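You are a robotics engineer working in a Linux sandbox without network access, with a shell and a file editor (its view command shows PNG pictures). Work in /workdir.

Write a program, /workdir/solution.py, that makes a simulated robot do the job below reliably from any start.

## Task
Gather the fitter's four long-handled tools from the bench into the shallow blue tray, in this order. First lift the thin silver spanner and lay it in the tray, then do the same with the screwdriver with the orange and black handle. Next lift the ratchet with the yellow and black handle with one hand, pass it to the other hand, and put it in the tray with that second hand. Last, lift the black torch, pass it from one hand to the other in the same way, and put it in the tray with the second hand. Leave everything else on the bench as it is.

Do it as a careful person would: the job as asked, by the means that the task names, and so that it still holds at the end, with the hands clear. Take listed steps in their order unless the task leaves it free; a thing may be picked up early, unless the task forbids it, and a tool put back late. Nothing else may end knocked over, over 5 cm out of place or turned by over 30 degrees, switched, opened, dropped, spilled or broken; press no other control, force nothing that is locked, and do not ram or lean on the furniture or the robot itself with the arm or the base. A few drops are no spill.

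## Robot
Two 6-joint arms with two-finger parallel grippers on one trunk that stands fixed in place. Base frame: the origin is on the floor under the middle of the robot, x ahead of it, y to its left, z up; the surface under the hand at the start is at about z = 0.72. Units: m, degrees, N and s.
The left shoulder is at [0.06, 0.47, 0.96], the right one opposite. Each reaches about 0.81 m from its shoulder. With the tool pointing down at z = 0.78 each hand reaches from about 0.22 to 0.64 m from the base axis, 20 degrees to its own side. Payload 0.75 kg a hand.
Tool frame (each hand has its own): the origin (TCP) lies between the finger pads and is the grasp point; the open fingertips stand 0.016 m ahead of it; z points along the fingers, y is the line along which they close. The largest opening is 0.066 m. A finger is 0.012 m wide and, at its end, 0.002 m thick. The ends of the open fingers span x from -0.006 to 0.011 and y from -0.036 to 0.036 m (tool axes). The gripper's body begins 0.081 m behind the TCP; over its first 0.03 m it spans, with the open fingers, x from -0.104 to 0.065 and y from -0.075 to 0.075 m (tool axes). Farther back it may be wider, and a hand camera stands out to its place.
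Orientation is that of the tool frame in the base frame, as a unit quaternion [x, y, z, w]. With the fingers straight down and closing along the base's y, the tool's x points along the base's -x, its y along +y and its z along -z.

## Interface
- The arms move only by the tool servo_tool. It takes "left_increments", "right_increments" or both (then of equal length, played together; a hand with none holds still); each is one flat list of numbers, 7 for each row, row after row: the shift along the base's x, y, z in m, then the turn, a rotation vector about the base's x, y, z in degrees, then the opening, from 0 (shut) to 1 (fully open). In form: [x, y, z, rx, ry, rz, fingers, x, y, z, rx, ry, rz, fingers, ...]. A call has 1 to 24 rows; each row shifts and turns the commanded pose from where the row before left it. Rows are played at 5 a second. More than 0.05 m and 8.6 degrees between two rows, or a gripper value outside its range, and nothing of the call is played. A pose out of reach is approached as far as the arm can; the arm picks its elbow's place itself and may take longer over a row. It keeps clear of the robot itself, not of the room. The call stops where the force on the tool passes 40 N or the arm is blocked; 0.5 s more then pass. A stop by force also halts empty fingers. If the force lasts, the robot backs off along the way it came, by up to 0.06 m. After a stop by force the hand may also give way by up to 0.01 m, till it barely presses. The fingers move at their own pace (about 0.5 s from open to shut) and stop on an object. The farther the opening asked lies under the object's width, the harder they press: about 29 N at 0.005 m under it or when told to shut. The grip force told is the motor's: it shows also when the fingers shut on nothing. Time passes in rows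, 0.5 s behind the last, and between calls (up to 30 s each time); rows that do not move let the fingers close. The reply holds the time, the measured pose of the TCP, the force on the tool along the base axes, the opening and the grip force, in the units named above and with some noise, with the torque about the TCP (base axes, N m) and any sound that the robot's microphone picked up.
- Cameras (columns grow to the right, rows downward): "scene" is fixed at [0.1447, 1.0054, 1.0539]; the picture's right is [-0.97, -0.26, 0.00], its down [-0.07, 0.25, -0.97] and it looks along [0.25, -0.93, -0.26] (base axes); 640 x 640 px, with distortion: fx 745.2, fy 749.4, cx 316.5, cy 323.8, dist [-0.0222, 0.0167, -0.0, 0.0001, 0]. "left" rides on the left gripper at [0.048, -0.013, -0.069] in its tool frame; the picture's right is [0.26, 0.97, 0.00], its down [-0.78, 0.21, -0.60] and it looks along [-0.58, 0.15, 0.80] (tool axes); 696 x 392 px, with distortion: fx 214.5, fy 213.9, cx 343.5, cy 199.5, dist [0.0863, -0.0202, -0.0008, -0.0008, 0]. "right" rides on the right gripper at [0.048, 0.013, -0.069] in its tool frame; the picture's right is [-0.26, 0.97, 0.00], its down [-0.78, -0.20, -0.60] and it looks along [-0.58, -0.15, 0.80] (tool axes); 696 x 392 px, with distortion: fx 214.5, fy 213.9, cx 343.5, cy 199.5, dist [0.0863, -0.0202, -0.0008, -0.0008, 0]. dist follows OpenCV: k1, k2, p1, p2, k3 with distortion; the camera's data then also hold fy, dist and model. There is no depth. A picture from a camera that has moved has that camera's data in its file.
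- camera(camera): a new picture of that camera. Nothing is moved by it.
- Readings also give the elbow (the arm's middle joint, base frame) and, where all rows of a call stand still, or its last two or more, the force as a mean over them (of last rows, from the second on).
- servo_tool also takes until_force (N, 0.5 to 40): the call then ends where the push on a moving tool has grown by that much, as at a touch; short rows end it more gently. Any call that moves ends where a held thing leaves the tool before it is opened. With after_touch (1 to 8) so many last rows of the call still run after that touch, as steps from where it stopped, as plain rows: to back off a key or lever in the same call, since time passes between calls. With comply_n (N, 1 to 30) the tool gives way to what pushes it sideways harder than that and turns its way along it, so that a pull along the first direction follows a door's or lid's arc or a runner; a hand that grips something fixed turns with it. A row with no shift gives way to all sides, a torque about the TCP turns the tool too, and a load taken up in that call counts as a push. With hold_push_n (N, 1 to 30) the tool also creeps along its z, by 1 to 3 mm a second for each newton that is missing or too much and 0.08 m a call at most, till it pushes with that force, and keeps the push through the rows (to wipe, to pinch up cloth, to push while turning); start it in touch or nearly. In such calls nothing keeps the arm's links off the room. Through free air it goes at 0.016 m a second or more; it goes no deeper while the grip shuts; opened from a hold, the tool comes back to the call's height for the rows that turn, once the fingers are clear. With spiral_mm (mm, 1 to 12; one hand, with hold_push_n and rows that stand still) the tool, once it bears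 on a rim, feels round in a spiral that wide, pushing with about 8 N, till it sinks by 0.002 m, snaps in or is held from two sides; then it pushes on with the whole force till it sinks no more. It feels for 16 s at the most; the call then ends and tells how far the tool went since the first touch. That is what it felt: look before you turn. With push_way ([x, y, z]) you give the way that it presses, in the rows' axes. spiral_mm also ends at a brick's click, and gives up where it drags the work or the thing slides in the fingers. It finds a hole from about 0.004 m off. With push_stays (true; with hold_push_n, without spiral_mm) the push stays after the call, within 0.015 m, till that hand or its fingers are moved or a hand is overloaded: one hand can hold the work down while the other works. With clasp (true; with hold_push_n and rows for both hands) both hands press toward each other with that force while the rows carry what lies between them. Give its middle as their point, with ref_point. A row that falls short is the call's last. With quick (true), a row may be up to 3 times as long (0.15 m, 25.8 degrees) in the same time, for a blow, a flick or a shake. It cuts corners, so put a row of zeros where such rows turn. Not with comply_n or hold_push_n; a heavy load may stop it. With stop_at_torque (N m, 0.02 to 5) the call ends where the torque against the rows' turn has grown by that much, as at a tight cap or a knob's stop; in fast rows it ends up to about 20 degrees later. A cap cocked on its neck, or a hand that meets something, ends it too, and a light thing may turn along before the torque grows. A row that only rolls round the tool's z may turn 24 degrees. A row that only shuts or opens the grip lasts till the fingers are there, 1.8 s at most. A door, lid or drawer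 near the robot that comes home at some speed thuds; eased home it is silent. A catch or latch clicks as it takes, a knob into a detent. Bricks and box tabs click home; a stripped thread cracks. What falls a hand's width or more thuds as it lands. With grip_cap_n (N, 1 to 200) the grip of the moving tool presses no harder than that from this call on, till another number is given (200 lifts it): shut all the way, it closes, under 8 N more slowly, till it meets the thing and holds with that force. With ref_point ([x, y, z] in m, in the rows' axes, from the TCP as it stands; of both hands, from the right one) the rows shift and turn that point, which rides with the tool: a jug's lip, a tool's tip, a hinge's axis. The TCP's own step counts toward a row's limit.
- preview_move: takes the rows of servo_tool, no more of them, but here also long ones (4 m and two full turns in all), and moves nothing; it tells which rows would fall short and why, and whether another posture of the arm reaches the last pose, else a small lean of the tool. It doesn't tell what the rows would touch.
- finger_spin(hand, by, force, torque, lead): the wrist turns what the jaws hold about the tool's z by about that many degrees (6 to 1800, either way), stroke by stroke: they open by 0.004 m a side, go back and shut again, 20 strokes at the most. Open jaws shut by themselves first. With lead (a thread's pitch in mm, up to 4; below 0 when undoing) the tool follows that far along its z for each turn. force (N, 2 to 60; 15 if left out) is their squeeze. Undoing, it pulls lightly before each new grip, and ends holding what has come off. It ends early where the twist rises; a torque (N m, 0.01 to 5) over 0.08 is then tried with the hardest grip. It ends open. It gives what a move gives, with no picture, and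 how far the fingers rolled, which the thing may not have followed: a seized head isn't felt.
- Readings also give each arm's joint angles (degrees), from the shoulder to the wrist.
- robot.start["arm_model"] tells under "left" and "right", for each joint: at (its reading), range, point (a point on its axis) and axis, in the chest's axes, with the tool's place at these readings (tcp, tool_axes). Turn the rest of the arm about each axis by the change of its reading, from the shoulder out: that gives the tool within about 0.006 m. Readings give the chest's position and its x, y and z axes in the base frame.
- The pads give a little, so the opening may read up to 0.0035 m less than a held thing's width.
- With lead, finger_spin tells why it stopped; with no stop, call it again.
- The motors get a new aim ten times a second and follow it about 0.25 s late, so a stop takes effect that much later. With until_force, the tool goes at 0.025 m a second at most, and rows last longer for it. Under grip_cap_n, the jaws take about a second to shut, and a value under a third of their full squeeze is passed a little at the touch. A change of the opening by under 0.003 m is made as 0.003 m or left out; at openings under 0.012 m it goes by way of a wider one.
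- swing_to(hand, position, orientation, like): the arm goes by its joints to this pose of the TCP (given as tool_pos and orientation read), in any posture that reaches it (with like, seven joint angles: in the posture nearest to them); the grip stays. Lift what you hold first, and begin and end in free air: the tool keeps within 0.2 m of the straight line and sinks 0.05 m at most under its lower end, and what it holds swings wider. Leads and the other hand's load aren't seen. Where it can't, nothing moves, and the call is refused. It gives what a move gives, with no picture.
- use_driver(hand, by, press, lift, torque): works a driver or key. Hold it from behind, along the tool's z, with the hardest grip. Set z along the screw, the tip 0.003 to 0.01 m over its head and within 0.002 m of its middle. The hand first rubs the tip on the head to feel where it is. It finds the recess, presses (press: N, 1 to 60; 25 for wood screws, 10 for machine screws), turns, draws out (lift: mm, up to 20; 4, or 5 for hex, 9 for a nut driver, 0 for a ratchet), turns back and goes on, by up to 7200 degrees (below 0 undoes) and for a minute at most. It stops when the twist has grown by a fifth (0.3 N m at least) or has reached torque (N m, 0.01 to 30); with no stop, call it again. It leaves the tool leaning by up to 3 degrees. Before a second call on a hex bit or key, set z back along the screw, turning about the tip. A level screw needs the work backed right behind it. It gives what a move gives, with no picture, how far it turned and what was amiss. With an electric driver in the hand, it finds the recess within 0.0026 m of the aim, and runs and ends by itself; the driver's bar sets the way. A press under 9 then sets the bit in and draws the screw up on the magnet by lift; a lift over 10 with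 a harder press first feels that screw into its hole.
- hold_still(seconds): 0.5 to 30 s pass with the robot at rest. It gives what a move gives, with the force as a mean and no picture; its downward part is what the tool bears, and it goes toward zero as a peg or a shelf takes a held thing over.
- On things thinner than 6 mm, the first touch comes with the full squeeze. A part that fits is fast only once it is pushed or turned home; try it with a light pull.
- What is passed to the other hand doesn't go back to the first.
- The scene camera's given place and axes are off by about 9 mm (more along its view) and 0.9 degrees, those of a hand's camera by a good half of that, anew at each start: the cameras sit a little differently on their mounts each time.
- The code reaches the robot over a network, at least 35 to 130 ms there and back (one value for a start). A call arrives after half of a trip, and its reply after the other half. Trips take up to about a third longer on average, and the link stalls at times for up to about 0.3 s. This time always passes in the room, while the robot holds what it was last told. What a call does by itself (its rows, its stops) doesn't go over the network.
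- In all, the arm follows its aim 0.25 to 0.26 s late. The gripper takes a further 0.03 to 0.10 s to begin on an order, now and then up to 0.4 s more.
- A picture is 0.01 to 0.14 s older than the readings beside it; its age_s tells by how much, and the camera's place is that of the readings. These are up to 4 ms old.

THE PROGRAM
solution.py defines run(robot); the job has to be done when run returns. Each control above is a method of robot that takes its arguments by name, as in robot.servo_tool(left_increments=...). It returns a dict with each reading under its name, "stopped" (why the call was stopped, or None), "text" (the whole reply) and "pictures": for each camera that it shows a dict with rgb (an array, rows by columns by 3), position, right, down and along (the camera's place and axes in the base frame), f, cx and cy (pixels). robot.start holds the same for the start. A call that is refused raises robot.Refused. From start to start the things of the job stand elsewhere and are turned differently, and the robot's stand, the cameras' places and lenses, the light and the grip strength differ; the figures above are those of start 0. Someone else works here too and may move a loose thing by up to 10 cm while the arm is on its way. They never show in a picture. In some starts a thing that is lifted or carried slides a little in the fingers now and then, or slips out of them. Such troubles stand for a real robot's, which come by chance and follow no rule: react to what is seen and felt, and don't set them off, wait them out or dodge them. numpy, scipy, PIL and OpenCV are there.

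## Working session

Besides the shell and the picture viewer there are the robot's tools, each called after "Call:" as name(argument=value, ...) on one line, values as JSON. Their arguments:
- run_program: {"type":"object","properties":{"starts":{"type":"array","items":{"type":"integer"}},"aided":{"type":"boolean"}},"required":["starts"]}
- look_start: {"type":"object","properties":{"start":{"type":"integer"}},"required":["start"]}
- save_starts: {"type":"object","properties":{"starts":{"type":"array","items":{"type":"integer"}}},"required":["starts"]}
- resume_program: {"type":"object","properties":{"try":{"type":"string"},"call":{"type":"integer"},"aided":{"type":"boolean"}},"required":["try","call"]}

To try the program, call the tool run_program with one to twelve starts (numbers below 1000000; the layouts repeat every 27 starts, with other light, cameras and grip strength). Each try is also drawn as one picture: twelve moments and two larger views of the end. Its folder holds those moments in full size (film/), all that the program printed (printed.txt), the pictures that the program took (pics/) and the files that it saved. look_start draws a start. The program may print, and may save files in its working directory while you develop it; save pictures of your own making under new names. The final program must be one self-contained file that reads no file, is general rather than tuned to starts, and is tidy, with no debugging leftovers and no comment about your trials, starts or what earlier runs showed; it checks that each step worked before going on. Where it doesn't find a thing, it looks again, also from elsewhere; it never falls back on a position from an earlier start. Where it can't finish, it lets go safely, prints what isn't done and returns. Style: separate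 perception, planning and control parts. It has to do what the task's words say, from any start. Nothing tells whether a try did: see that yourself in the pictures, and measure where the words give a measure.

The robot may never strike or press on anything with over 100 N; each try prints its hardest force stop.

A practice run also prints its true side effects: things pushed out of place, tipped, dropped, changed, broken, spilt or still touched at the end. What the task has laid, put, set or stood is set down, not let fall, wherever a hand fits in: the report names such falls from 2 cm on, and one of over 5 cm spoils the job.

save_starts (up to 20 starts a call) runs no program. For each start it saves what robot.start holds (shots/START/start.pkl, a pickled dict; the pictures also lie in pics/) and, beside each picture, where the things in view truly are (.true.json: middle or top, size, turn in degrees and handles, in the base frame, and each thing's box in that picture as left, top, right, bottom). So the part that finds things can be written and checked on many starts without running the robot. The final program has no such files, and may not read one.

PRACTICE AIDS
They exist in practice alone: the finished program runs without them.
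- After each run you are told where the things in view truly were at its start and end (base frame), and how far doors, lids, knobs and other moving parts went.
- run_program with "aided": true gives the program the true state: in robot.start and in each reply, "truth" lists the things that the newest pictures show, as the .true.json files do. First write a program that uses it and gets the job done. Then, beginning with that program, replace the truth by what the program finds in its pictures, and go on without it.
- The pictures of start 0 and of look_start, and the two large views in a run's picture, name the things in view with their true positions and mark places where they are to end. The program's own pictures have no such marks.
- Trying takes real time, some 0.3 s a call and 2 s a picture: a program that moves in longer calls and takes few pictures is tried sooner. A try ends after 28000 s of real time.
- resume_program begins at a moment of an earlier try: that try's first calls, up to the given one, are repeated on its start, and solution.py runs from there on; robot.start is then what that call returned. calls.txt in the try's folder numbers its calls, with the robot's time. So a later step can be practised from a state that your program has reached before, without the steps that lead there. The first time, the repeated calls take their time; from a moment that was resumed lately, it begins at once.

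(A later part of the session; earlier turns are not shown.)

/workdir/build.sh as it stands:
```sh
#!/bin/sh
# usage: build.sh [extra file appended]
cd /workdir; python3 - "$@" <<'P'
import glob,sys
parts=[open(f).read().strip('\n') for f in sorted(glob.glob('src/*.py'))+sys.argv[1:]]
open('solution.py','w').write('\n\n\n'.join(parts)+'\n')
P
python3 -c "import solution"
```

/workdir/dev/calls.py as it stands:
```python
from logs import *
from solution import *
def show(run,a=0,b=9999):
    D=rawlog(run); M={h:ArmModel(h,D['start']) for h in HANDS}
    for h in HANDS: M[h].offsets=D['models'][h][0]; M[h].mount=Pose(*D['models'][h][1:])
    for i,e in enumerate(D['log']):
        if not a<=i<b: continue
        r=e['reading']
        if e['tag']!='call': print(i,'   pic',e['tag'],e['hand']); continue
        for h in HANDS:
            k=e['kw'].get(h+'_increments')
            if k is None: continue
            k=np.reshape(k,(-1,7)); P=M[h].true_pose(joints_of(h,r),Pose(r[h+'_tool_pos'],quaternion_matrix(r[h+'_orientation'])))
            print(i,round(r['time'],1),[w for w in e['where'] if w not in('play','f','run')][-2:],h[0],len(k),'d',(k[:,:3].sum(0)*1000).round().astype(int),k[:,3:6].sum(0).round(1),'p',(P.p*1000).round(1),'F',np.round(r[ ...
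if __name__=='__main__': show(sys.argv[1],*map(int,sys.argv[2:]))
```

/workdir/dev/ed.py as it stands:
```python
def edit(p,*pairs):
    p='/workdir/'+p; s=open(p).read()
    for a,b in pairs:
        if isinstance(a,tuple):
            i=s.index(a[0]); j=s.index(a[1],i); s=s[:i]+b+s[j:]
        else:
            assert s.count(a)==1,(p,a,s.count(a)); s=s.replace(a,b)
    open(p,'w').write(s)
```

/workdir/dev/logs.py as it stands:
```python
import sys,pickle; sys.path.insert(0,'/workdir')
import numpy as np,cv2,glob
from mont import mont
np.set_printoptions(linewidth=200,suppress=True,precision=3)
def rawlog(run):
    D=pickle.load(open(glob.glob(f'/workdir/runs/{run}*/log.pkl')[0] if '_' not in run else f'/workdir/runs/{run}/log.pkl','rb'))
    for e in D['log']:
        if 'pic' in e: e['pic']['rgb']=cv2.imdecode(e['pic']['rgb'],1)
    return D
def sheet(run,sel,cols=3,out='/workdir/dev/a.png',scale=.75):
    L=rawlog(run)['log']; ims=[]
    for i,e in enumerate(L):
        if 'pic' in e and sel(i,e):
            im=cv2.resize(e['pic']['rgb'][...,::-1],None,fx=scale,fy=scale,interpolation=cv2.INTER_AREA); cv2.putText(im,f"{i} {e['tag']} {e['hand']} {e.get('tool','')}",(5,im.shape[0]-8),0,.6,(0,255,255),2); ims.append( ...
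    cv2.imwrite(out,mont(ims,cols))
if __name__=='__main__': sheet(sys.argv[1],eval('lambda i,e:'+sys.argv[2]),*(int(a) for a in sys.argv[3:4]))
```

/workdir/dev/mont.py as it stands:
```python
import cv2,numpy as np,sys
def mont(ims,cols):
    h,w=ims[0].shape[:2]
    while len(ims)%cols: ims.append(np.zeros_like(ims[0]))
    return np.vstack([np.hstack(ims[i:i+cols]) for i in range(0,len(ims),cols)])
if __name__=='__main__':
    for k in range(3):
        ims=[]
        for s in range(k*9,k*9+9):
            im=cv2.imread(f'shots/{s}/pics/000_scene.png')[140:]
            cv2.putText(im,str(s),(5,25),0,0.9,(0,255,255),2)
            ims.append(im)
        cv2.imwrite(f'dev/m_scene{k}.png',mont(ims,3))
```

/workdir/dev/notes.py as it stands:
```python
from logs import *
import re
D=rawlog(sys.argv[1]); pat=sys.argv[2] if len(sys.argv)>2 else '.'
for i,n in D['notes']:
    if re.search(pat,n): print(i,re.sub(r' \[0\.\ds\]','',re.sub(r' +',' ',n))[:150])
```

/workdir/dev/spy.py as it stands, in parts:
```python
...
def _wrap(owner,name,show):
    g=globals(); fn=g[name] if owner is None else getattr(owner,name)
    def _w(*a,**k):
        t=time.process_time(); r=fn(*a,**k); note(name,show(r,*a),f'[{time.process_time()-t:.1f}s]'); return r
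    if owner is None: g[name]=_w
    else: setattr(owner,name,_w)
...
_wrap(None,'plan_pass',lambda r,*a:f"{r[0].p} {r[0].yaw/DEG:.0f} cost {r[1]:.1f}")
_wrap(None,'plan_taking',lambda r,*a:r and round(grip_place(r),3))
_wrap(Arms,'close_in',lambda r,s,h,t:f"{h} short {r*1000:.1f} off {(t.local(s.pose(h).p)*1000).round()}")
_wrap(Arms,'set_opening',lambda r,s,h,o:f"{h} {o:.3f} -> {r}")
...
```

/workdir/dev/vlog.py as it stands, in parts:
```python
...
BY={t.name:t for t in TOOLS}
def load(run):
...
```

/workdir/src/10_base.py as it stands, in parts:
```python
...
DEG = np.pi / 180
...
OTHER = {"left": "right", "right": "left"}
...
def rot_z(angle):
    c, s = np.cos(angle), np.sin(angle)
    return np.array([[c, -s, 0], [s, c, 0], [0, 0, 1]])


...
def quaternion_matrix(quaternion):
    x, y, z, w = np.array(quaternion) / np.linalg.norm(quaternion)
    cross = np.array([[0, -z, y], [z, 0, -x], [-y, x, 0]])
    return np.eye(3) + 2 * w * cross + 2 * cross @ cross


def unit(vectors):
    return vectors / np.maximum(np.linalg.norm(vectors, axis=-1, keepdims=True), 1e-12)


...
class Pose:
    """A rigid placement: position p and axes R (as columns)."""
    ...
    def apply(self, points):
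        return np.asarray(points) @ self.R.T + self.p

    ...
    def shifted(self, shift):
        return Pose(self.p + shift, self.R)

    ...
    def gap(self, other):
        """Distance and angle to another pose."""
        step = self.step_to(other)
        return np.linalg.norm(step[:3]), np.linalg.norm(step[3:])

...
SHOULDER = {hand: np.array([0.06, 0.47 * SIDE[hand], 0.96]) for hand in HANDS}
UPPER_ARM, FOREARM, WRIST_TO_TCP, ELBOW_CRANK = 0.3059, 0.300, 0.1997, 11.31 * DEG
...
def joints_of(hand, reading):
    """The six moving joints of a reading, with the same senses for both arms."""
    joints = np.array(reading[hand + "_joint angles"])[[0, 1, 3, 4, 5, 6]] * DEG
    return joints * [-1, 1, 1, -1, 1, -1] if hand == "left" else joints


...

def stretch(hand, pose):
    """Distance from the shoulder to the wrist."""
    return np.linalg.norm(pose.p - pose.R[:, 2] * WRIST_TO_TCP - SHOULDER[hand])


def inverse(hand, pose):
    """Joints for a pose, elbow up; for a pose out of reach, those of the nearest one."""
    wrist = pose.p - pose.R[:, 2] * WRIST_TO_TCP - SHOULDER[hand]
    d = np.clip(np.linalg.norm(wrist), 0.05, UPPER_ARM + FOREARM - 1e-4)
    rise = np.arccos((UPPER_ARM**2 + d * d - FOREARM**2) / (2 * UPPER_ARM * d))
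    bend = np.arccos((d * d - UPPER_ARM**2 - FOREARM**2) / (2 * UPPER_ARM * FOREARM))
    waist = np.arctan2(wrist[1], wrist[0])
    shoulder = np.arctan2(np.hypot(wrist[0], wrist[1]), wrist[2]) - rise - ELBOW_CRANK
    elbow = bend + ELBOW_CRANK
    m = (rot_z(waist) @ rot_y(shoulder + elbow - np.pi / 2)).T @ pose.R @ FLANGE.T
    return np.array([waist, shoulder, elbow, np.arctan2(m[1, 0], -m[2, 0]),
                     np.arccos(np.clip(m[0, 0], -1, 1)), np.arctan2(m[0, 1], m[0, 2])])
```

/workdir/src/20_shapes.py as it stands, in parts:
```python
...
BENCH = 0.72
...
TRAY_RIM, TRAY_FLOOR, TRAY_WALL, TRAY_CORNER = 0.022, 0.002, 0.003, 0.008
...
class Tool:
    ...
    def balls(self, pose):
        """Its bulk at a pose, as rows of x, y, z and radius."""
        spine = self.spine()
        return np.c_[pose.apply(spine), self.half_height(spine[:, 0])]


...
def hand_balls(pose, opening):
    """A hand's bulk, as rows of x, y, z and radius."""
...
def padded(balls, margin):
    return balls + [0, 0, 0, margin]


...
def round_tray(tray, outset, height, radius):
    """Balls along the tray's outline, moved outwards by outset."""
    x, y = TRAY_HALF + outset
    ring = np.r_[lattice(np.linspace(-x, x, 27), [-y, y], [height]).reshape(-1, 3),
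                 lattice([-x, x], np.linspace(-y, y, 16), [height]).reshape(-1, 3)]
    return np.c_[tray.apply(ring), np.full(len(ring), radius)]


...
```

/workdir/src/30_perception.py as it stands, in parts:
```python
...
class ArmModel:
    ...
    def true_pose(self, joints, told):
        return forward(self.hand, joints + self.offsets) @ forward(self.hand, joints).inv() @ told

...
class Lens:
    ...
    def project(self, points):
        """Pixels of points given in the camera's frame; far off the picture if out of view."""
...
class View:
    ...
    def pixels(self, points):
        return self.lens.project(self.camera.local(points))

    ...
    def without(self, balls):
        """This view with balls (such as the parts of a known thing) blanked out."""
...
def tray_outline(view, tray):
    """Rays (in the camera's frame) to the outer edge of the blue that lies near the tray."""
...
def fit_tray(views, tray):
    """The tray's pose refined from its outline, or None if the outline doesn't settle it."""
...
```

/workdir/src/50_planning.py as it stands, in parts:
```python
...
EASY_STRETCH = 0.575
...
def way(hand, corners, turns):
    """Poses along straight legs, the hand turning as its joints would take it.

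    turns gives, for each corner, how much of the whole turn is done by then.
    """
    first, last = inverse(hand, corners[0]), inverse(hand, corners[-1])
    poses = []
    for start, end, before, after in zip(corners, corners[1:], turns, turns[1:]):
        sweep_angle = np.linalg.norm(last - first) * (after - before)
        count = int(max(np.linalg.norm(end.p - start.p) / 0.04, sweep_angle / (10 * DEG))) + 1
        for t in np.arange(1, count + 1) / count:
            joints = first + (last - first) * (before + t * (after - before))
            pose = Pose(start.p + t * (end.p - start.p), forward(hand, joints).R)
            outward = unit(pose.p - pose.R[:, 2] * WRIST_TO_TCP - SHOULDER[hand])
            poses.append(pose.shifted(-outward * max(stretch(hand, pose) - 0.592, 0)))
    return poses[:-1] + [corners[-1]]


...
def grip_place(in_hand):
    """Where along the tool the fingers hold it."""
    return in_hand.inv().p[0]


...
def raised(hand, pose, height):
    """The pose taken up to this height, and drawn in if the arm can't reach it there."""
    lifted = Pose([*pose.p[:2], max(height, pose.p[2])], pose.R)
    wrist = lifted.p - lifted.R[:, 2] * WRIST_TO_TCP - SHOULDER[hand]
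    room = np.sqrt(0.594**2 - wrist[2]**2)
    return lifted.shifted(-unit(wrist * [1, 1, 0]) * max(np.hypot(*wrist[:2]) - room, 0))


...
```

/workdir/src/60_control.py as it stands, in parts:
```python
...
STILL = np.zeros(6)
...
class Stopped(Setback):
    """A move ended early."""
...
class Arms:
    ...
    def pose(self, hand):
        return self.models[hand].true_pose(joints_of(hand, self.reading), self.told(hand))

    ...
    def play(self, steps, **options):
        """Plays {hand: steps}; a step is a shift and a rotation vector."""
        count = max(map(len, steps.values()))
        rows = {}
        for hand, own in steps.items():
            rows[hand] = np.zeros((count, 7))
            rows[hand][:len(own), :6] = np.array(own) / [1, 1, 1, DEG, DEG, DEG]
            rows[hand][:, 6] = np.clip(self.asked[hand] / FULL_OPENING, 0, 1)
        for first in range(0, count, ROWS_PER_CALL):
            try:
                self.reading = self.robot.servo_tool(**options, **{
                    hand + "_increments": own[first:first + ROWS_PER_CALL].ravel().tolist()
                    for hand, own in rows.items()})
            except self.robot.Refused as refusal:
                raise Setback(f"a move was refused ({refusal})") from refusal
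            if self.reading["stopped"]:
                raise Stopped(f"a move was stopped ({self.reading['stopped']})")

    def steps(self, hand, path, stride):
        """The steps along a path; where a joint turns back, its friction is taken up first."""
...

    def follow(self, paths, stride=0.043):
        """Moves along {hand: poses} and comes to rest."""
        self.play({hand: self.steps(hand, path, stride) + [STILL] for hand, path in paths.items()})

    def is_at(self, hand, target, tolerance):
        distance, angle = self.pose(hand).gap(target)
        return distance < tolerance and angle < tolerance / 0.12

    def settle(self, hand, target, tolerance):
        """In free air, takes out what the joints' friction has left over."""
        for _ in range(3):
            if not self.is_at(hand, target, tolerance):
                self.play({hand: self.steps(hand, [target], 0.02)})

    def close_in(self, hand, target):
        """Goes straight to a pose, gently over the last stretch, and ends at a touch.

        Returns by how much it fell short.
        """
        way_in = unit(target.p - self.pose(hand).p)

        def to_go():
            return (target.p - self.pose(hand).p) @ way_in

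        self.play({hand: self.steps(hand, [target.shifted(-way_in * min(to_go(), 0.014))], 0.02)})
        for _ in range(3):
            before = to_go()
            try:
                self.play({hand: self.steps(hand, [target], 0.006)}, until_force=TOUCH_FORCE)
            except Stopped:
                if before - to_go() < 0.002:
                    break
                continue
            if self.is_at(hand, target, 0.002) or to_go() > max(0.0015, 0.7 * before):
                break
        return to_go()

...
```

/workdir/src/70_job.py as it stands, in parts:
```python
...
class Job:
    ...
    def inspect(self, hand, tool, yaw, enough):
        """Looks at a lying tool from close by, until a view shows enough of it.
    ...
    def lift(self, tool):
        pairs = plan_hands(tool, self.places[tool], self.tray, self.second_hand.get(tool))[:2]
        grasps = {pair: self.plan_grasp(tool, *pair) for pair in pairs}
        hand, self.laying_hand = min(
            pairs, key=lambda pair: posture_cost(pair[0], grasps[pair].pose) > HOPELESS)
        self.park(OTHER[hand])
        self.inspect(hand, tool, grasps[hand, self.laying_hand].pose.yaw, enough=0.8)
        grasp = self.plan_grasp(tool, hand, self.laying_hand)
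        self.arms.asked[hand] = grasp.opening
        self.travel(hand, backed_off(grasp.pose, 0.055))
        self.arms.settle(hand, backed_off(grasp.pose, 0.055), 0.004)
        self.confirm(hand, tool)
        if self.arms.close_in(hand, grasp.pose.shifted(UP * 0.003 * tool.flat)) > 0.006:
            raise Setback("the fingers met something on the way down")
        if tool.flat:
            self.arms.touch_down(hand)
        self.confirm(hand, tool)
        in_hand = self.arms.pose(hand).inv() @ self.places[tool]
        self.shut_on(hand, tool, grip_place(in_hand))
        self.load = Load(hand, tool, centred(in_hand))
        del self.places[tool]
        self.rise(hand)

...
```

```bash
cd /workdir/dev && python3 - <<'E'
from ed import edit
edit('src/10_base.py',
 ('''def stretch(hand, pose):
    """Distance from the shoulder to the wrist."""
    return np.linalg.norm(pose.p - pose.R[:, 2] * WRIST_TO_TCP - SHOULDER[hand])
''','''def arm_line(hand, pose):
    """The vector from the shoulder to the wrist."""
    return pose.p - pose.R[:, 2] * WRIST_TO_TCP - SHOULDER[hand]


def stretch(hand, pose):
    return np.linalg.norm(arm_line(hand, pose))
'''),
 ('''    wrist = pose.p - pose.R[:, 2] * WRIST_TO_TCP - SHOULDER[hand]
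''','''    wrist = arm_line(hand, pose)
'''))
edit('src/50_planning.py',
 ('''            outward = unit(pose.p - pose.R[:, 2] * WRIST_TO_TCP - SHOULDER[hand])
            poses.append(pose.shifted(-outward * max(stretch(hand, pose) - 0.592, 0)))
''','''            too_far = max(stretch(hand, pose) - longest, 0)
            poses.append(pose.shifted(-unit(arm_line(hand, pose)) * too_far))
'''),
 ('''    poses = []
    for start, end, before''','''    longest = max(EASY_STRETCH, stretch(hand, corners[0]), stretch(hand, corners[-1]))
    poses = []
    for start, end, before'''),
 ('''    wrist = lifted.p - lifted.R[:, 2] * WRIST_TO_TCP - SHOULDER[hand]
''','''    wrist = arm_line(hand, lifted)
'''))
edit('src/60_control.py',
 (('''    def follow(self''','''    def is_at('''),'''    def stopped_by_friction(self, hand):
        """Whether a stop on force came from friction, which reads high along a straight arm."""
        line = arm_line(hand, self.pose(hand))
        along = np.dot(self.reading[hand + "_force"], unit(line))
        across = np.linalg.norm(self.reading[hand + "_force"] - along * unit(line))
        return "force" in self.reading["stopped"] and np.linalg.norm(line) > 0.53 and across < 16

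    def way_left(self, hand, path):
        passed = np.argmin([np.dot(self.pose(hand).gap(pose), [1, 0.12]) for pose in path])
        return path[passed + 1:] or path[-1:]

    def follow(self, paths, stride=0.043, tries=4):
        """Moves along {hand: poses} through free air and comes to rest."""
        try:
            self.play({hand: self.steps(hand, path, stride) + [STILL]
                       for hand, path in paths.items()})
        except Stopped:
            if tries == 1 or not any(map(self.stopped_by_friction, paths)):
                raise
            self.follow({hand: self.way_left(hand, path) for hand, path in paths.items()},
                        0.7 * stride, tries - 1)

'''),
 ('''                self.play({hand: self.steps(hand, [target], 0.02)})
''','''                self.follow({hand: [target]}, 0.02)
'''),
 ('''        self.play({hand: self.steps(hand, [target.shifted(-way_in * min(to_go(), 0.014))], 0.02)})
''','''        self.follow({hand: [target.shifted(-way_in * min(to_go(), 0.014))]}, 0.02)
'''),
 ('''                raise Stopped(f"a move was stopped ({self.reading['stopped']})")''',
  '''                raise Stopped(self.reading["stopped"].split(";")[0])'''))
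edit('src/70_job.py',
 ('''        self.inspect(hand, tool, grasps[hand, self.laying_hand].pose.yaw, enough=0.8)
''','''        self.inspect(hand, tool, grasps[hand, self.laying_hand].pose.yaw, enough=0.8)
'''))
edit('dev/spy.py',("_wrap(None,'plan_taking',lambda r,*a:r and round(grip_place(r),3))\n",""))
E
cd ..; sed -n 273p src/70_job.py; ./build.sh dev/spy.py; cd dev; python3 notes.py 016_start12 | sed -n 8,40p
```

```text
        pose, cost = plan_pass(self.load, grip, self.tray, self.surroundings(), self.arms.pose(giver))
45 search_tool torch 24 0.57/1.00 at [0.301 0.581 0.739] 103 [1.0s]
45 search_tool spanner 24 0.51/0.89 at [ 0.312 -0.255 0.724] 11 [1.4s]
45 find_posts 651
45 ==== spanner
45 plan_laying spanner right cost 1.1 at [-31. -21. 6.] tilt 0
45 plan_grasp spanner right>right cost 0.0 open 0.038 tilt 0
45 plan_laying spanner left cost 12383.8 at [-31. 48. 6.] tilt 29
45 plan_grasp spanner left>left cost 12378.7 open 0.038 tilt 24
47 search_tool spanner 1 0.52/1.00 at [ 0.311 -0.259 0.724] -169
47 plan_laying spanner right cost 1.0 at [-31. -21. 6.] tilt 0
47 plan_grasp spanner right>right cost 0.0 open 0.038 tilt 0
49 still_there spanner True 0.57/0.86 at [ 0.312 -0.259 0.724] -168
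51 close_in right short -0.3 off [ 1. -1. 0.]
53 still_there spanner True 0.53/0.82 at [ 0.312 -0.26 0.724] -169
54 set_opening right 0.000 -> 0.0126
55 >>>> The spanner: a move was stopped (stopped in row 6 (right hand): the held thing left the tool; the commanded pose is now the measured one).
57 set_opening right 0.014 -> 0.0139
59 plan_laying spanner right cost 1.0 at [-31. -21. 6.] tilt 0
59 plan_grasp spanner right>right cost 0.0 open 0.038 tilt 0
59 plan_laying spanner left cost 13123.1 at [-31. 48. 6.] tilt 24
59 plan_grasp spanner left>left cost 13119.5 open 0.038 tilt 24
61 search_tool spanner 1 0.52/1.00 at [ 0.309 -0.261 0.724] -167
61 plan_laying spanner right cost 1.0 at [-31. -21. 6.] tilt 0
61 plan_grasp spanner right>right cost 0.0 open 0.038 tilt 0
63 still_there spanner True 0.58/0.85 at [ 0.309 -0.262 0.724] -165
65 close_in right short -0.7 off [ 1. -2. 1.]
67 still_there spanner True 0.52/0.82 at [ 0.309 -0.262 0.724] -166
68 set_opening right 0.000 -> 0.0126
69 plan_laying spanner right cost 1.0 at [-31. -21. 6.] tilt 0
74 fit_tray ('[-1. -0. 0.] 0.2', 1)
77 close_in right short 3.1 off [ 1. -3. -3.]
78 set_opening right 0.021 -> 0.0207
83 fit_tray ('[1. 2. 0.] -0.3', 1)
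```

Call:
run_program(starts=[19,20,21,22,23,25], aided=true)

```text
start 19: the program ran to its end; ended at 415 s after 211 calls; force stops 0; side effects: none; picture: runs/017_start19/film.png
truly, at the start (base frame, m): spanner middle [0.43, -0.332, 0.724], turned -179.0 degrees; work tray top [0.411, -0.144, 0.722], turned -107.0 degrees; cross screwdriver middle [0.47, 0.233, 0.735], turned 21.0 degrees; ratchet middle [0.489, 0.108, 0.736], turned -161.0 degrees; work tray middle [0.411, -0.144, 0.731], turned -107.0 degrees; torch middle [0.373, 0.354, 0.742], turned 161.0 degrees; cleaner spray bottle trigger middle [0.641, -0.333, 0.9], turned to -0.0 degrees (shut 0.0, open 20.0); metal sleeve middle [0.697, 0.17, 0.755], turned -90.0 degrees
truly, at the end (base frame, m): spanner middle [0.387, -0.168, 0.728], turned 74.0 degrees; work tray top [0.413, -0.143, 0.722], turned -107.0 degrees; cross screwdriver middle [0.42, -0.162, 0.732], turned 71.0 degrees; ratchet middle [0.371, -0.108, 0.736], turned 73.0 degrees; work tray middle [0.413, -0.143, 0.731], turned -107.0 degrees; torch middle [0.469, -0.121, 0.74], turned 80.0 degrees; cleaner spray bottle trigger middle [0.641, -0.333, 0.9], turned to -0.0 degrees (shut 0.0, open 20.0); oil bottle cap middle [0.667, -0.53, 0.897], turned -90.0 degrees; cleaner spray bottle middle [0.657, -0.36, 0.832], turned -60.0 degrees
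truly, parts that move: cleaner spray bottle trigger turns from 0 (shut) to 20 (open) degrees: -0 at the start, -0 to -0 on the way, -0 at the end; press lever turns from 0 (shut) to 58 (open) degrees: -0 at the start, -0 to -0 on the way, -0 at the end; left bench drawer slides from 0 (shut) to 340 (open) mm: 0 at the start, 0 to 0 on the way, 0 at the end; right bench drawer slides from 0 (shut) to 340 (open) mm: 0 at the start, 0 to 0 on the way, 0 at the end; gauge plunger slides from 0 (shut) to 14 (open) mm: -0 at the start, -0 to -0 on the way, -0 at the end; parts scale tare button slides from 0 (shut) to 2 (open) mm: -0 at the start, -0 to -0 on the way, -0 at the end
The screwdriver: it has been moved.
All four lie in the tray.

start 20: the program ran to its end; ended at 368 s after 189 calls; force stops 0; side effects: none; picture: runs/017_start20/film.png
truly, at the start (base frame, m): spanner middle [0.492, -0.35, 0.724], turned 121.0 degrees; work tray top [0.444, 0.014, 0.722], turned -179.0 degrees; cross screwdriver middle [0.413, 0.329, 0.735], turned 122.0 degrees; ratchet middle [0.41, 0.135, 0.736], turned 1.0 degrees; work tray middle [0.444, 0.014, 0.731], turned -179.0 degrees; torch middle [0.55, 0.416, 0.742], turned -102.0 degrees; rubber stamp middle [0.63, 0.351, 0.759], turned -80.0 degrees; metal sleeve middle [0.66, 0.231, 0.755], turned -90.0 degrees; cleaner spray bottle trigger middle [0.604, -0.272, 0.9], turned to -0.0 degrees (shut 0.0, open 20.0); grooved bush middle [0.7, 0.16, 0.756], turned -90.0 degrees
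truly, at the end (base frame, m): spanner middle [0.413, 0.0, 0.728], turned -177.0 degrees; work tray top [0.444, 0.015, 0.722], turned -179.0 degrees; cross screwdriver middle [0.469, 0.023, 0.739], turned 1.0 degrees; ratchet middle [0.424, 0.071, 0.736], turned -178.0 degrees; work tray middle [0.444, 0.015, 0.731], turned -179.0 degrees; torch middle [0.481, -0.018, 0.739], turned 1.0 degrees; cleaner spray bottle trigger middle [0.604, -0.272, 0.9], turned to -0.0 degrees (shut 0.0, open 20.0); oil bottle cap middle [0.63, -0.469, 0.897], turned -90.0 degrees; cleaner spray bottle middle [0.62, -0.299, 0.832], turned -60.0 degrees; way oil bottle middle [0.63, -0.469, 0.811], turned -90.0 degrees; rubber stamp middle [0.63, 0.351, 0.759], turned -80.0 degrees
truly, parts that move: cleaner spray bottle trigger turns from 0 (shut) to 20 (open) degrees: -0 at the start, -0 to -0 on the way, -0 at the end; press lever turns from 0 (shut) to 58 (open) degrees: -0 at the start, -0 to -0 on the way, -0 at the end; left bench drawer slides from 0 (shut) to 340 (open) mm: 0 at the start, 0 to 0 on the way, 0 at the end; right bench drawer slides from 0 (shut) to 340 (open) mm: 0 at the start, 0 to 0 on the way, 0 at the end; gauge plunger slides from 0 (shut) to 14 (open) mm: -0 at the start, -0 to -0 on the way, -0 at the end; parts scale tare button slides from 0 (shut) to 2 (open) mm: -0 at the start, -0 to -0 on the way, -0 at the end
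All four lie in the tray.

start 21: the program ran to its end; ended at 371 s after 187 calls; force stops 0; side effects: none; picture: runs/017_start21/film.png
truly, at the start (base frame, m): spanner middle [0.452, -0.457, 0.724], turned 111.0 degrees; work tray top [0.356, -0.125, 0.722], turned -161.0 degrees; cross screwdriver middle [0.346, 0.296, 0.735], turned -1.0 degrees; ratchet middle [0.325, 0.089, 0.736], turned -6.0 degrees; work tray middle [0.356, -0.125, 0.731], turned -161.0 degrees; torch middle [0.348, 0.415, 0.742], turned -18.0 degrees; cleaner spray bottle trigger middle [0.582, -0.283, 0.9], turned to -0.0 degrees (shut 0.0, open 20.0); metal sleeve middle [0.638, 0.22, 0.755], turned -90.0 degrees; rubber stamp middle [0.608, 0.34, 0.759], turned -80.0 degrees; cleaner spray bottle middle [0.598, -0.31, 0.832], turned -60.0 degrees; grooved bush middle [0.65, 0.11, 0.756], turned -90.0 degrees; red-taped reject bush middle [0.63, -0.01, 0.756], turned -90.0 degrees
truly, at the end (base frame, m): spanner middle [0.322, -0.114, 0.728], turned 21.0 degrees; work tray top [0.356, -0.125, 0.722], turned -161.0 degrees; cross screwdriver middle [0.359, -0.168, 0.732], turned 19.0 degrees; ratchet middle [0.358, -0.069, 0.736], turned 20.0 degrees; work tray middle [0.356, -0.125, 0.731], turned -161.0 degrees; torch middle [0.39, -0.12, 0.739], turned 21.0 degrees; cleaner spray bottle trigger middle [0.582, -0.283, 0.9], turned to -0.0 degrees (shut 0.0, open 20.0); oil bottle cap middle [0.608, -0.48, 0.897], turned -90.0 degrees; cleaner spray bottle middle [0.598, -0.31, 0.832], turned -60.0 degrees; way oil bottle middle [0.608, -0.48, 0.811], turned -90.0 degrees; rubber stamp middle [0.608, 0.34, 0.759], turned -80.0 degrees
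truly, parts that move: cleaner spray bottle trigger turns from 0 (shut) to 20 (open) degrees: -0 at the start, -0 to -0 on the way, -0 at the end; gauge plunger slides from 0 (shut) to 14 (open) mm: -0 at the start, -0 to -0 on the way, -0 at the end; press ram slides from 0 (shut) to 19 (open) mm: 0 at the start, 0 to 0 on the way, 0 at the end; press lever turns from 0 (shut) to 58 (open) degrees: -0 at the start, -0 to -0 on the way, -0 at the end; left bench drawer slides from 0 (shut) to 340 (open) mm: 0 at the start, 0 to 0 on the way, 0 at the end; right bench drawer slides from 0 (shut) to 340 (open) mm: 0 at the start, 0 to 0 on the way, 0 at the end; parts scale tare button slides from 0 (shut) to 2 (open) mm: -0 at the start, -0 to -0 on the way, -0 at the end
All four lie in the tray.

start 22: the program ran to its end; ended at 509 s after 271 calls; force stops 0; side effects: none; picture: runs/017_start22/film.png
truly, at the start (base frame, m): spanner middle [0.306, -0.404, 0.724], turned -28.0 degrees; work tray top [0.295, -0.057, 0.722], turned 175.0 degrees; cross screwdriver middle [0.246, 0.242, 0.735], turned 78.0 degrees; ratchet middle [0.425, 0.156, 0.736], turned 90.0 degrees; work tray middle [0.295, -0.057, 0.731], turned 175.0 degrees; torch middle [0.286, 0.462, 0.742], turned 128.0 degrees; rubber stamp middle [0.53, 0.29, 0.759], turned -80.0 degrees; cleaner spray bottle trigger middle [0.504, -0.333, 0.9], turned to -0.0 degrees (shut 0.0, open 20.0); metal sleeve middle [0.56, 0.17, 0.755], turned -90.0 degrees; grooved bush middle [0.6, 0.11, 0.756], turned -90.0 degrees; red-taped reject bush middle [0.58, -0.01, 0.756], turned -90.0 degrees
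truly, at the end (base frame, m): spanner middle [0.325, -0.069, 0.728], turned -5.0 degrees; work tray top [0.295, -0.056, 0.722], turned 174.0 degrees; cross screwdriver middle [0.28, -0.042, 0.732], turned -8.0 degrees; ratchet middle [0.311, -0.112, 0.74], turned -6.0 degrees; work tray middle [0.295, -0.056, 0.731], turned 174.0 degrees; torch middle [0.334, -0.011, 0.739], turned -5.0 degrees; cleaner spray bottle trigger middle [0.504, -0.333, 0.9], turned to -0.0 degrees (shut 0.0, open 20.0); oil bottle cap middle [0.53, -0.53, 0.897], turned -90.0 degrees; cleaner spray bottle middle [0.52, -0.36, 0.832], turned -60.0 degrees; way oil bottle middle [0.53, -0.53, 0.811], turned -90.0 degrees; rubber stamp middle [0.53, 0.29, 0.759], turned -80.0 degrees; metal sleeve middle [0.56, 0.17, 0.755], turned -90.0 degrees
truly, parts that move: cleaner spray bottle trigger turns from 0 (shut) to 20 (open) degrees: -0 at the start, -0 to -0 on the way, -0 at the end; gauge plunger slides from 0 (shut) to 14 (open) mm: -0 at the start, -0 to -0 on the way, -0 at the end; parts scale tare button slides from 0 (shut) to 2 (open) mm: -0 at the start, -0 to -0 on the way, -0 at the end; press ram slides from 0 (shut) to 19 (open) mm: 0 at the start, 0 to 0 on the way, 0 at the end; press lever turns from 0 (shut) to 58 (open) degrees: -0 at the start, -0 to -0 on the way, -0 at the end
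The spanner: the tray doesn't stay put.
The screwdriver: the fingers met something on the way down.
The screwdriver: the fingers met something on the way down.
The screwdriver: stopped in row 8 (left hand): the held thing left the tool.
All four lie in the tray.

start 23: the program ran to its end; ended at 389 s after 198 calls; force stops 0; side effects: none; picture: runs/017_start23/film.png
truly, at the start (base frame, m): spanner middle [0.34, -0.486, 0.724], turned -102.0 degrees; work tray top [0.396, -0.168, 0.722], turned 26.0 degrees; cross screwdriver middle [0.36, 0.238, 0.735], turned 164.0 degrees; ratchet middle [0.381, 0.039, 0.736], turned 156.0 degrees; work tray middle [0.396, -0.168, 0.731], turned 26.0 degrees; torch middle [0.442, 0.449, 0.742], turned -29.0 degrees; cleaner spray bottle trigger middle [0.507, -0.333, 0.9], turned to -0.0 degrees (shut 0.0, open 20.0); cleaner spray bottle middle [0.523, -0.36, 0.832], turned -60.0 degrees; red-taped reject bush middle [0.63, -0.06, 0.756], turned -90.0 degrees; metal sleeve middle [0.562, 0.17, 0.755], turned -90.0 degrees; grooved bush middle [0.65, 0.06, 0.756], turned -90.0 degrees; rubber stamp middle [0.532, 0.29, 0.759], turned -80.0 degrees; oil bottle cap middle [0.532, -0.53, 0.897], turned -90.0 degrees; parts scale tare button middle [0.754, -0.115, 0.739], slid to -0.0 (shut 0.0, open 0.002); way oil bottle middle [0.532, -0.53, 0.811], turned -90.0 degrees
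truly, at the end (base frame, m): spanner middle [0.359, -0.156, 0.728], turned 28.0 degrees; work tray top [0.397, -0.167, 0.722], turned 26.0 degrees; cross screwdriver middle [0.396, -0.212, 0.732], turned 26.0 degrees; ratchet middle [0.389, -0.111, 0.736], turned 27.0 degrees; work tray middle [0.397, -0.167, 0.731], turned 26.0 degrees; torch middle [0.425, -0.154, 0.739], turned 29.0 degrees; cleaner spray bottle trigger middle [0.507, -0.333, 0.9], turned to -0.0 degrees (shut 0.0, open 20.0); oil bottle cap middle [0.532, -0.53, 0.897], turned -90.0 degrees; cleaner spray bottle middle [0.523, -0.36, 0.832], turned -60.0 degrees; way oil bottle middle [0.532, -0.53, 0.811], turned -90.0 degrees; rubber stamp middle [0.532, 0.29, 0.759], turned -80.0 degrees; right bench drawer middle [0.395, -0.257, 0.594], slid to 0.0 (shut 0.0, open 0.34)
truly, parts that move: cleaner spray bottle trigger turns from 0 (shut) to 20 (open) degrees: -0 at the start, -0 to -0 on the way, -0 at the end; parts scale tare button slides from 0 (shut) to 2 (open) mm: -0 at the start, -0 to -0 on the way, -0 at the end; gauge plunger slides from 0 (shut) to 14 (open) mm: -0 at the start, -0 to -0 on the way, -0 at the end; press ram slides from 0 (shut) to 19 (open) mm: 0 at the start, 0 to 0 on the way, 0 at the end; press lever turns from 0 (shut) to 58 (open) degrees: -0 at the start, -0 to -0 on the way, -0 at the end; left bench drawer slides from 0 (shut) to 340 (open) mm: 0 at the start, 0 to 0 on the way, 0 at the end; right bench drawer slides from 0 (shut) to 340 (open) mm: 0 at the start, 0 to 0 on the way, 0 at the end
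All four lie in the tray.

start 25: the program ran to its end; ended at 373 s after 205 calls; force stops 0; side effects: none; picture: runs/017_start25/film.png
truly, at the start (base frame, m): spanner middle [0.405, -0.268, 0.724], turned -25.0 degrees; work tray top [0.33, 0.085, 0.722], turned 116.0 degrees; cross screwdriver middle [0.307, 0.391, 0.735], turned 89.0 degrees; ratchet middle [0.517, 0.304, 0.736], turned -5.0 degrees; work tray middle [0.33, 0.085, 0.731], turned 116.0 degrees; torch middle [0.443, 0.628, 0.742], turned -50.0 degrees; cleaner spray bottle trigger middle [0.554, -0.11, 0.9], turned to -0.0 degrees (shut 0.0, open 20.0); rubber stamp middle [0.58, 0.514, 0.759], turned -80.0 degrees; metal sleeve middle [0.61, 0.394, 0.755], turned -90.0 degrees; cleaner spray bottle middle [0.57, -0.137, 0.832], turned -60.0 degrees; red-taped reject bush middle [0.63, -0.01, 0.756], turned -90.0 degrees; marker pen middle [0.705, 0.55, 0.729], turned -96.0 degrees; grooved bush middle [0.65, 0.11, 0.756], turned -90.0 degrees; oil bottle cap middle [0.58, -0.306, 0.897], turned -90.0 degrees
truly, at the end (base frame, m): spanner middle [0.328, 0.046, 0.728], turned -62.0 degrees; work tray top [0.332, 0.083, 0.722], turned 116.0 degrees; cross screwdriver middle [0.333, 0.102, 0.739], turned -67.0 degrees; ratchet middle [0.38, 0.088, 0.737], turned -63.0 degrees; work tray middle [0.332, 0.083, 0.731], turned 116.0 degrees; torch middle [0.273, 0.104, 0.747], turned 116.0 degrees; oil bottle cap middle [0.58, -0.306, 0.897], turned -90.0 degrees; way oil bottle middle [0.58, -0.306, 0.811], turned -90.0 degrees; cleaner spray bottle trigger middle [0.554, -0.11, 0.9], turned to -0.0 degrees (shut 0.0, open 20.0); rubber stamp middle [0.58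, 0.514, 0.759], turned -80.0 degrees; metal sleeve middle [0.61, 0.394, 0.755], turned -90.0 degrees; cleaner spray bottle middle [0.57, -0.137, 0.832], turned -60.0 degrees
truly, parts that move: cleaner spray bottle trigger turns from 0 (shut) to 20 (open) degrees: -0 at the start, -0 to -0 on the way, -0 at the end; gauge plunger slides from 0 (shut) to 14 (open) mm: -0 at the start, -0 to -0 on the way, -0 at the end; press ram slides from 0 (shut) to 19 (open) mm: 0 at the start, 0 to 0 on the way, 0 at the end; press lever turns from 0 (shut) to 58 (open) degrees: -0 at the start, -0 to -0 on the way, -0 at the end; left bench drawer slides from 0 (shut) to 340 (open) mm: 0 at the start, 0 to 0 on the way, 0 at the end; right bench drawer slides from 0 (shut) to 340 (open) mm: 0 at the start, 0 to 0 on the way, 0 at the end; parts scale tare button slides from 0 (shut) to 2 (open) mm: -0 at the start, -0 to -0 on the way, -0 at the end
The ratchet: it has been moved.
All four lie in the tray.
```

```bash
cd /workdir/dev; python3 notes.py 017_start22 | sed -n 1,95p | grep -v 'plan_laying.*cost [0-9]\{4\}\|plan_grasp.*cost [0-9]\{3\}'
```

```text
18 locate_fingertips 0.84
18 locate_fingertips 0.83
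18 calibrate {'left': 4, 'right': 5} [ 0.305 -0.057 0.72 ] 174.7
18 find_posts 996
44 calibrate {'left': 7, 'right': 9} [ 0.305 -0.058 0.72 ] 174.9 [2.4s]
44 search_tool screwdriver 24 0.62/1.00 at [0.252 0.243 0.732] 78 [1.4s]
44 search_tool ratchet 24 0.61/1.00 at [0.435 0.16 0.732] 90 [1.4s]
44 search_tool torch 24 0.59/1.00 at [0.288 0.464 0.739] 130 [1.0s]
44 search_tool spanner 24 0.40/1.00 at [ 0.31 -0.406 0.724] -28 [1.3s]
44 find_posts 768
44 ==== spanner
44 plan_laying spanner right cost 1.0 at [31. 21. 6.] tilt 0
44 plan_grasp spanner right>right cost 0.2 open 0.038 tilt 0
46 search_tool spanner 1 0.45/1.00 at [ 0.314 -0.405 0.724] 153
46 plan_laying spanner right cost 1.4 at [31. 21. 6.] tilt 0
46 plan_grasp spanner right>right cost 0.6 open 0.038 tilt 0
49 still_there spanner True 0.56/0.83 at [ 0.313 -0.409 0.724] 152
51 close_in right short 0.7 off [-1. 1. -1.]
53 still_there spanner True 0.62/0.80 at [ 0.313 -0.406 0.724] 153
54 set_opening right 0.000 -> 0.0126
55 plan_laying spanner right cost 0.2 at [-31. -21. 6.] tilt 0
61 fit_tray ('[16. -6. 0.] 0.3', 1)
61 plan_laying spanner right cost 2.0 at [-31. -21. 6.] tilt 0
66 fit_tray ('[-15. 4. 0.] -0.2', 1)
66 plan_laying spanner right cost 0.8 at [-31. -18. 6.] tilt 0
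71 fit_tray ('[13. -4. 0.] 0.1', 1)
71 plan_laying spanner right cost 2.0 at [31. 18. 6.] tilt 0
78 fit_tray ('[-13. 5. 0.] -0.2', 1)
78 >>>> The spanner: the tray doesn't stay put.
79 set_opening left 0.014 -> 0.0139
88 close_in right short -0.6 off [1. 0. 1.]
89 set_opening right 0.021 -> 0.0207
90 plan_laying spanner right cost 2.0 at [-31. 15. 6.] tilt 0
90 plan_grasp spanner right>right cost 0.0 open 0.038 tilt 0
92 search_tool spanner 1 0.51/1.00 at [ 0.334 -0.249 0.724] -179
92 plan_laying spanner right cost 2.0 at [-31. 15. 6.] tilt 0
92 plan_grasp spanner right>right cost 0.0 open 0.038 tilt 0
94 still_there spanner True 0.51/0.86 at [ 0.333 -0.252 0.724] -179
96 close_in right short -0.8 off [ 1. -1. 1.]
98 still_there spanner True 0.52/0.83 at [ 0.333 -0.252 0.724] -179
99 set_opening right 0.000 -> 0.0131
100 plan_laying spanner right cost 2.0 at [-31. 15. 6.] tilt 0
105 fit_tray (None, 1)
105 fit_tray (None, 1)
107 fit_tray ('[-2. -3. 0.] 0.2', 2)
111 close_in right short 0.8 off [ 0. 0. -1.]
112 set_opening right 0.021 -> 0.0211
117 fit_tray ('[ 2. -0. 0.] -0.1', 1)
119 search_tool spanner 1 0.59/0.94 at [ 0.338 -0.069 0.726] -4
119 lies_in spanner True [-34. 13. 6.] 1
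119 ==== screwdriver
119 plan_laying screwdriver left cost 4.4 at [ 16. -15. 14.] tilt 16
119 plan_grasp screwdriver left>left cost 3.1 open 0.048 tilt 16
119 plan_grasp screwdriver left>right cost 3.5 open 0.051 tilt 16
122 search_tool screwdriver 1 0.62/1.00 at [0.252 0.247 0.732] 78
122 plan_laying screwdriver left cost 3.8 at [ 16. -15. 14.] tilt 16
122 plan_grasp screwdriver left>left cost 2.6 open 0.056 tilt 16
124 still_there screwdriver True 0.64/1.00 at [0.252 0.247 0.732] 78
127 close_in left short 9.0 off [-1. 1. -9.]
127 >>>> The screwdriver: the fingers met something on the way down.
130 plan_laying screwdriver left cost 3.8 at [ 16. -15. 14.] tilt 16
130 plan_grasp screwdriver left>left cost 2.5 open 0.056 tilt 16
130 plan_grasp screwdriver left>right cost 3.3 open 0.051 tilt 16
132 search_tool screwdriver 1 0.63/1.00 at [0.252 0.247 0.732] 78
132 plan_laying screwdriver left cost 3.9 at [ 16. -15. 14.] tilt 16
132 plan_grasp screwdriver left>left cost 2.6 open 0.056 tilt 16
134 still_there screwdriver True 0.64/1.00 at [0.252 0.247 0.732] 78
137 close_in left short 9.0 off [ 1. 0. -9.]
137 >>>> The screwdriver: the fingers met something on the way down.
140 plan_laying screwdriver left cost 3.8 at [ 16. -15. 14.] tilt 16
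140 plan_grasp screwdriver left>left cost 2.6 open 0.056 tilt 16
140 plan_grasp screwdriver left>right cost 3.2 open 0.051 tilt 16
142 search_tool screwdriver 1 0.62/1.00 at [0.252 0.247 0.732] 78
142 plan_laying screwdriver left cost 3.8 at [ 16. -15. 14.] tilt 16
142 plan_grasp screwdriver left>left cost 2.6 open 0.056 tilt 16
144 still_there screwdriver True 0.65/1.00 at [0.252 0.247 0.732] 78
148 close_in left short 0.5 off [ 2. -2. -1.]
149 still_there screwdriver True 0.52/0.92 at [0.252 0.247 0.732] 78
150 set_opening left 0.000 -> 0.0332
151 >>>> The screwdriver: stopped in row 8 (left hand): the held thing left the tool.
152 set_opening left 0.014 -> 0.0139
155 plan_laying screwdriver left cost 3.6 at [ 16. -15. 14.] tilt 16
155 plan_grasp screwdriver left>left cost 2.4 open 0.056 tilt 16
155 plan_grasp screwdriver left>right cost 2.5 open 0.051 tilt 16
157 search_tool screwdriver 1 0.62/0.52 at [0.34 0.273 0.732] 129
159 search_tool screwdriver 1 0.66/1.00 at [0.338 0.273 0.732] 128
159 plan_laying screwdriver left cost 2.0 at [ 16. -15. 14.] tilt 16
159 plan_grasp screwdriver left>left cost 0.7 open 0.056 tilt 14
161 still_there screwdriver True 0.62/1.00 at [0.337 0.273 0.732] 128
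163 close_in left short 0.7 off [-0. 0. -1.]
164 still_there screwdriver True 0.56/0.90 at [0.338 0.273 0.732] 128
```

```bash
cd /workdir/dev && python3 notes.py 017_start25 'plan_laying|lies_in|fit_tray|close_in|====' | grep -v 'cost [0-9]\{4\}' | tail -32; python3 logs.py 017_start25 'i>=186' 3
```

```text
98 fit_tray (None, 1)
98 fit_tray (None, 1)
100 fit_tray ('[-1. -1. 0.] -0.4', 2)
102 lies_in screwdriver True [17. -8. 14.] -4
102 ==== ratchet
117 close_in left short 0.5 off [-1. -0. -1.]
120 plan_laying ratchet right cost 3.0 at [-18. -48. 14.] tilt 20
127 close_in right short -0.1 off [ 0. -1. 0.]
131 plan_laying ratchet right cost 2.5 at [-18. -48. 14.] tilt 20
136 fit_tray ('[1. 3. 0.] 0.1', 1)
140 close_in right short 2.7 off [ 1. 3. -2.]
146 fit_tray ('[ 1. -2. 0.] 0.3', 1)
148 lies_in ratchet True [-19. -41. 14.] 1
148 ==== torch
155 close_in left short -0.3 off [-0. 2. 0.]
158 plan_laying torch right cost 1.8 at [34. 42. 21.] tilt 17
166 close_in right short 0.2 off [ 1. -0. -0.]
170 plan_laying torch right cost 1.2 at [34. 42. 21.] tilt 17
175 fit_tray (None, 1)
175 fit_tray (None, 1)
177 fit_tray (None, 2)
177 fit_tray (None, 2)
179 fit_tray ('[ 3. -0. 0.] -0.3', 3)
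186 close_in right short 2.4 off [-2. -3. -2.]
193 fit_tray (None, 1)
193 fit_tray (None, 1)
195 fit_tray ('[-5. -0. 0.] 0.0', 2)
197 lies_in torch True [42. 46. 28.] 1
197 ==== screwdriver
199 lies_in screwdriver True [17. -8. 14.] -4
199 ==== ratchet
201 lies_in ratchet True [-17. -40. 14.] 1
```

View /workdir/dev/a.png

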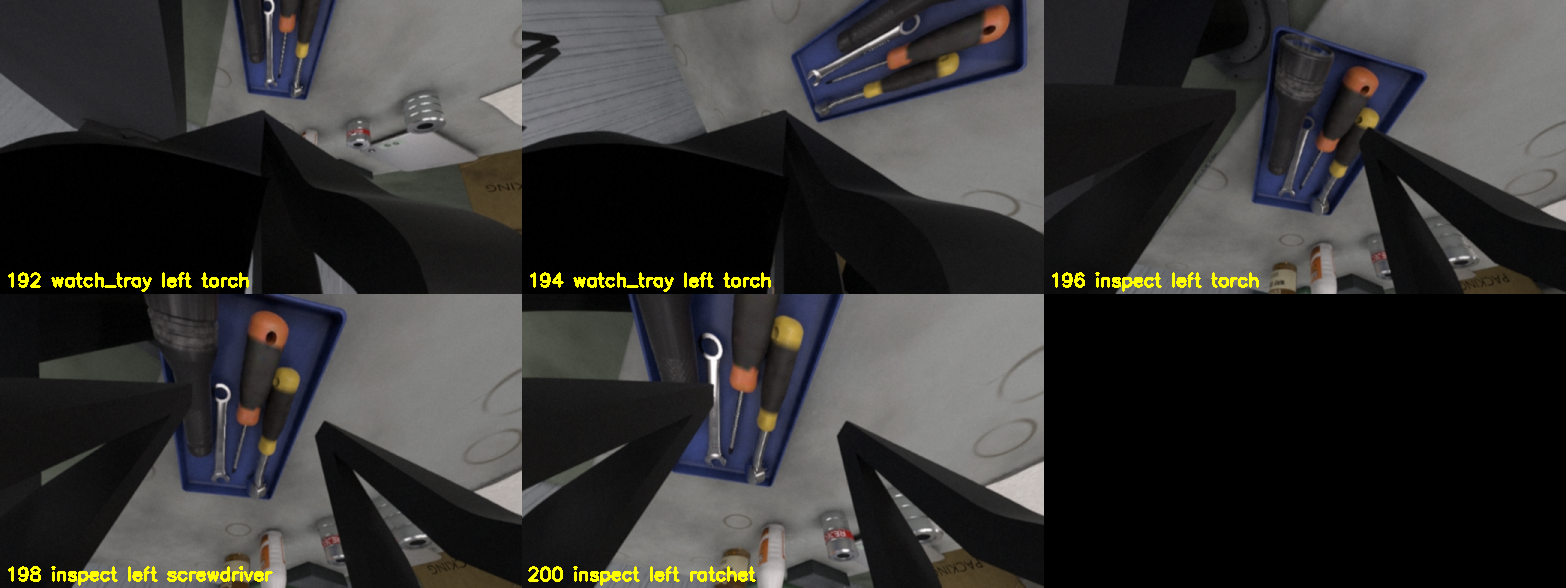

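```bash
cd /workdir && ./build.sh && cd dev && cat > ttray.py <<'E'
from vlog import *
ims=[]
for spec in sys.argv[1:]:
    run,idx=spec.split(':'); D,M,E,tray=load(run)
    for e in E:
        if str(e['k']) not in idx.split(','): continue
        v=e['view']; im=v.rgb[...,::-1].copy(); t=[x for n,x in e['T'].items() if 'tray' in n][0]; tr=Pose([*t['centre'][:2],BENCH],rot_z(t['yaw']*DEG)); est=Pose(*e['tray'])
        o=OTHER[e['hand']]; r=e['reading']; P=M[o].true_pose(joints_of(o,r),Pose(r[o+'_tool_pos'],quaternion_matrix(r[o+'_orientation'])))
        b=np.r_[hand_balls(P,r[o+'_opening']),np.c_[np.linspace(P.apply([0,0,-WRIST_TO_TCP]),r[o+'_elbow'],9),np.full(9,.04)]]
        if e['load']: b=np.r_[b,BY[e['tool']].balls(P@Pose(*e['load'][1:]))]
        v=v.without(padded(b,.005)); f=fit_tray([v],est)
        for p in v.lens.project(tray_outline(v,est)): cv2.circle(im,tuple(int(x) for x in p),1,(0,0,255),-1)
        for T,c in((tr,(0,255,0)),(f,(0,255,255))):
            if T:
                for p in v.pixels(round_tray(T,0,TRAY_RIM,0)[:,:3]): cv2.circle(im,tuple(int(x) for x in p),1,c,-1)
        print(e['k'],e['hand'],f and (f.p-tr.p)*1000,v.hand.p); ims.append(im)
cv2.imwrite('a.png',mont(ims,2))
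E
python3 ttray.py 017_start22:60,65,70,77; python3 calls.py 017_start22 122 128 | cut -c1-200; python3 calls.py 017_start22 144 152 | cut -c1-200
```

```text
60 left [-5.322  6.521  0.   ] [0.258 0.112 0.951]
65 left [9.376 1.095 0.   ] [0.46  0.269 1.009]
70 left [-3.169  6.404  0.   ] [0.257 0.106 0.951]
77 left [ 9.115 -0.153  0.   ] [0.412 0.289 1.01 ]
122 239.0 ['travel', 'follow'] l 8 d [ 11  37 -55] [-12.1  11.5  -0.1] p [254.6 215.8 795.2] F [ 1 -1  7] o 0.0564 q [-44  16 129 -26  38 -98] 
123    pic confirm left
124 240.7 ['close_in', 'follow'] l 4 d [ -9  -8 -39] [-0.5 -0.1 -0.4] p [246.4 208.1 756. ] F [3 0 7] o 0.0564 q [-46  23 130 -34  30 -92] 
125 241.7 ['lift', 'close_in'] l 3 d [  1  -6 -12] [ 0.  -0.6 -0.2] p [244.6 208.1 751.1] F [-2  2  6] o 0.0564 q [-46  24 130 -34  30 -91] 
126 242.5 ['lift', 'close_in'] l 2 d [ 0 -3 -8] [ 0.  -0.2  0.2] p [244.6 208.1 751. ] F [-1  3  5] o 0.0564 q [-46  24 130 -34  30 -91] 
127 244.4 ['withdraw', 'follow'] l 6 d [16 11 66] [-1.1 -1.2  0.4] p [255.8 222.3 806.3] F [ -2  -1 -10] o 0.0564 q [-43  14 129 -26  40 -98] 
144 266.7 ['close_in', 'follow'] l 4 d [ -7 -12 -39] [-0.6 -0.2 -0.7] p [245.9 210.  754.9] F [-2  5  7] o 0.0564 q [-46  23 130 -33  30 -92] 
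145 267.9 ['lift', 'close_in'] l 3 d [  1  -7 -11] [-0.4 -0.4 -0.1] p [245.8 203.9 743.4] F [-5  7  8] o 0.0564 q [-46  26 129 -35  29 -90] 
146 268.9 ['lift', 'close_in'] l 1 d [-4  4 -1] [0.6 0.1 0.5] p [246.2 203.2 743.1] F [-3  3  6] o 0.0564 q [-46  26 129 -35  29 -90] 
147 269.7 ['lift', 'close_in'] l 1 d [-2  3 -1] [0.4 0.2 0.3] p [246.  203.3 743. ] F [-1  3  6] o 0.0564 q [-47  26 129 -35  29 -90] 
148    pic confirm left
149 271.4 ['shut_on', 'set_opening'] l 3 d [0 0 0] [0. 0. 0.] p [246.6 202.4 742.6] F [-5  3  5] o 0.0332 q [-47  26 129 -35  28 -90] 
150 274.1 ['rise', 'follow'] l 8 d [  6  -6 112] [-1.5 -1.4  0.1] p [248.4 201.  843.9] F [-4  5 -2] o 0.0 q [ -47    9  127  -23   45 -106] stopped in row 8 (left hand): the held thing left the tool;
151 275.5 ['recover', 'set_opening'] l 3 d [0 0 0] [0. 0. 0.] p [248.1 200.6 844.1] F [ 3 -2  1] o 0.0139 q [ -47    9  127  -23   45 -106] 
```

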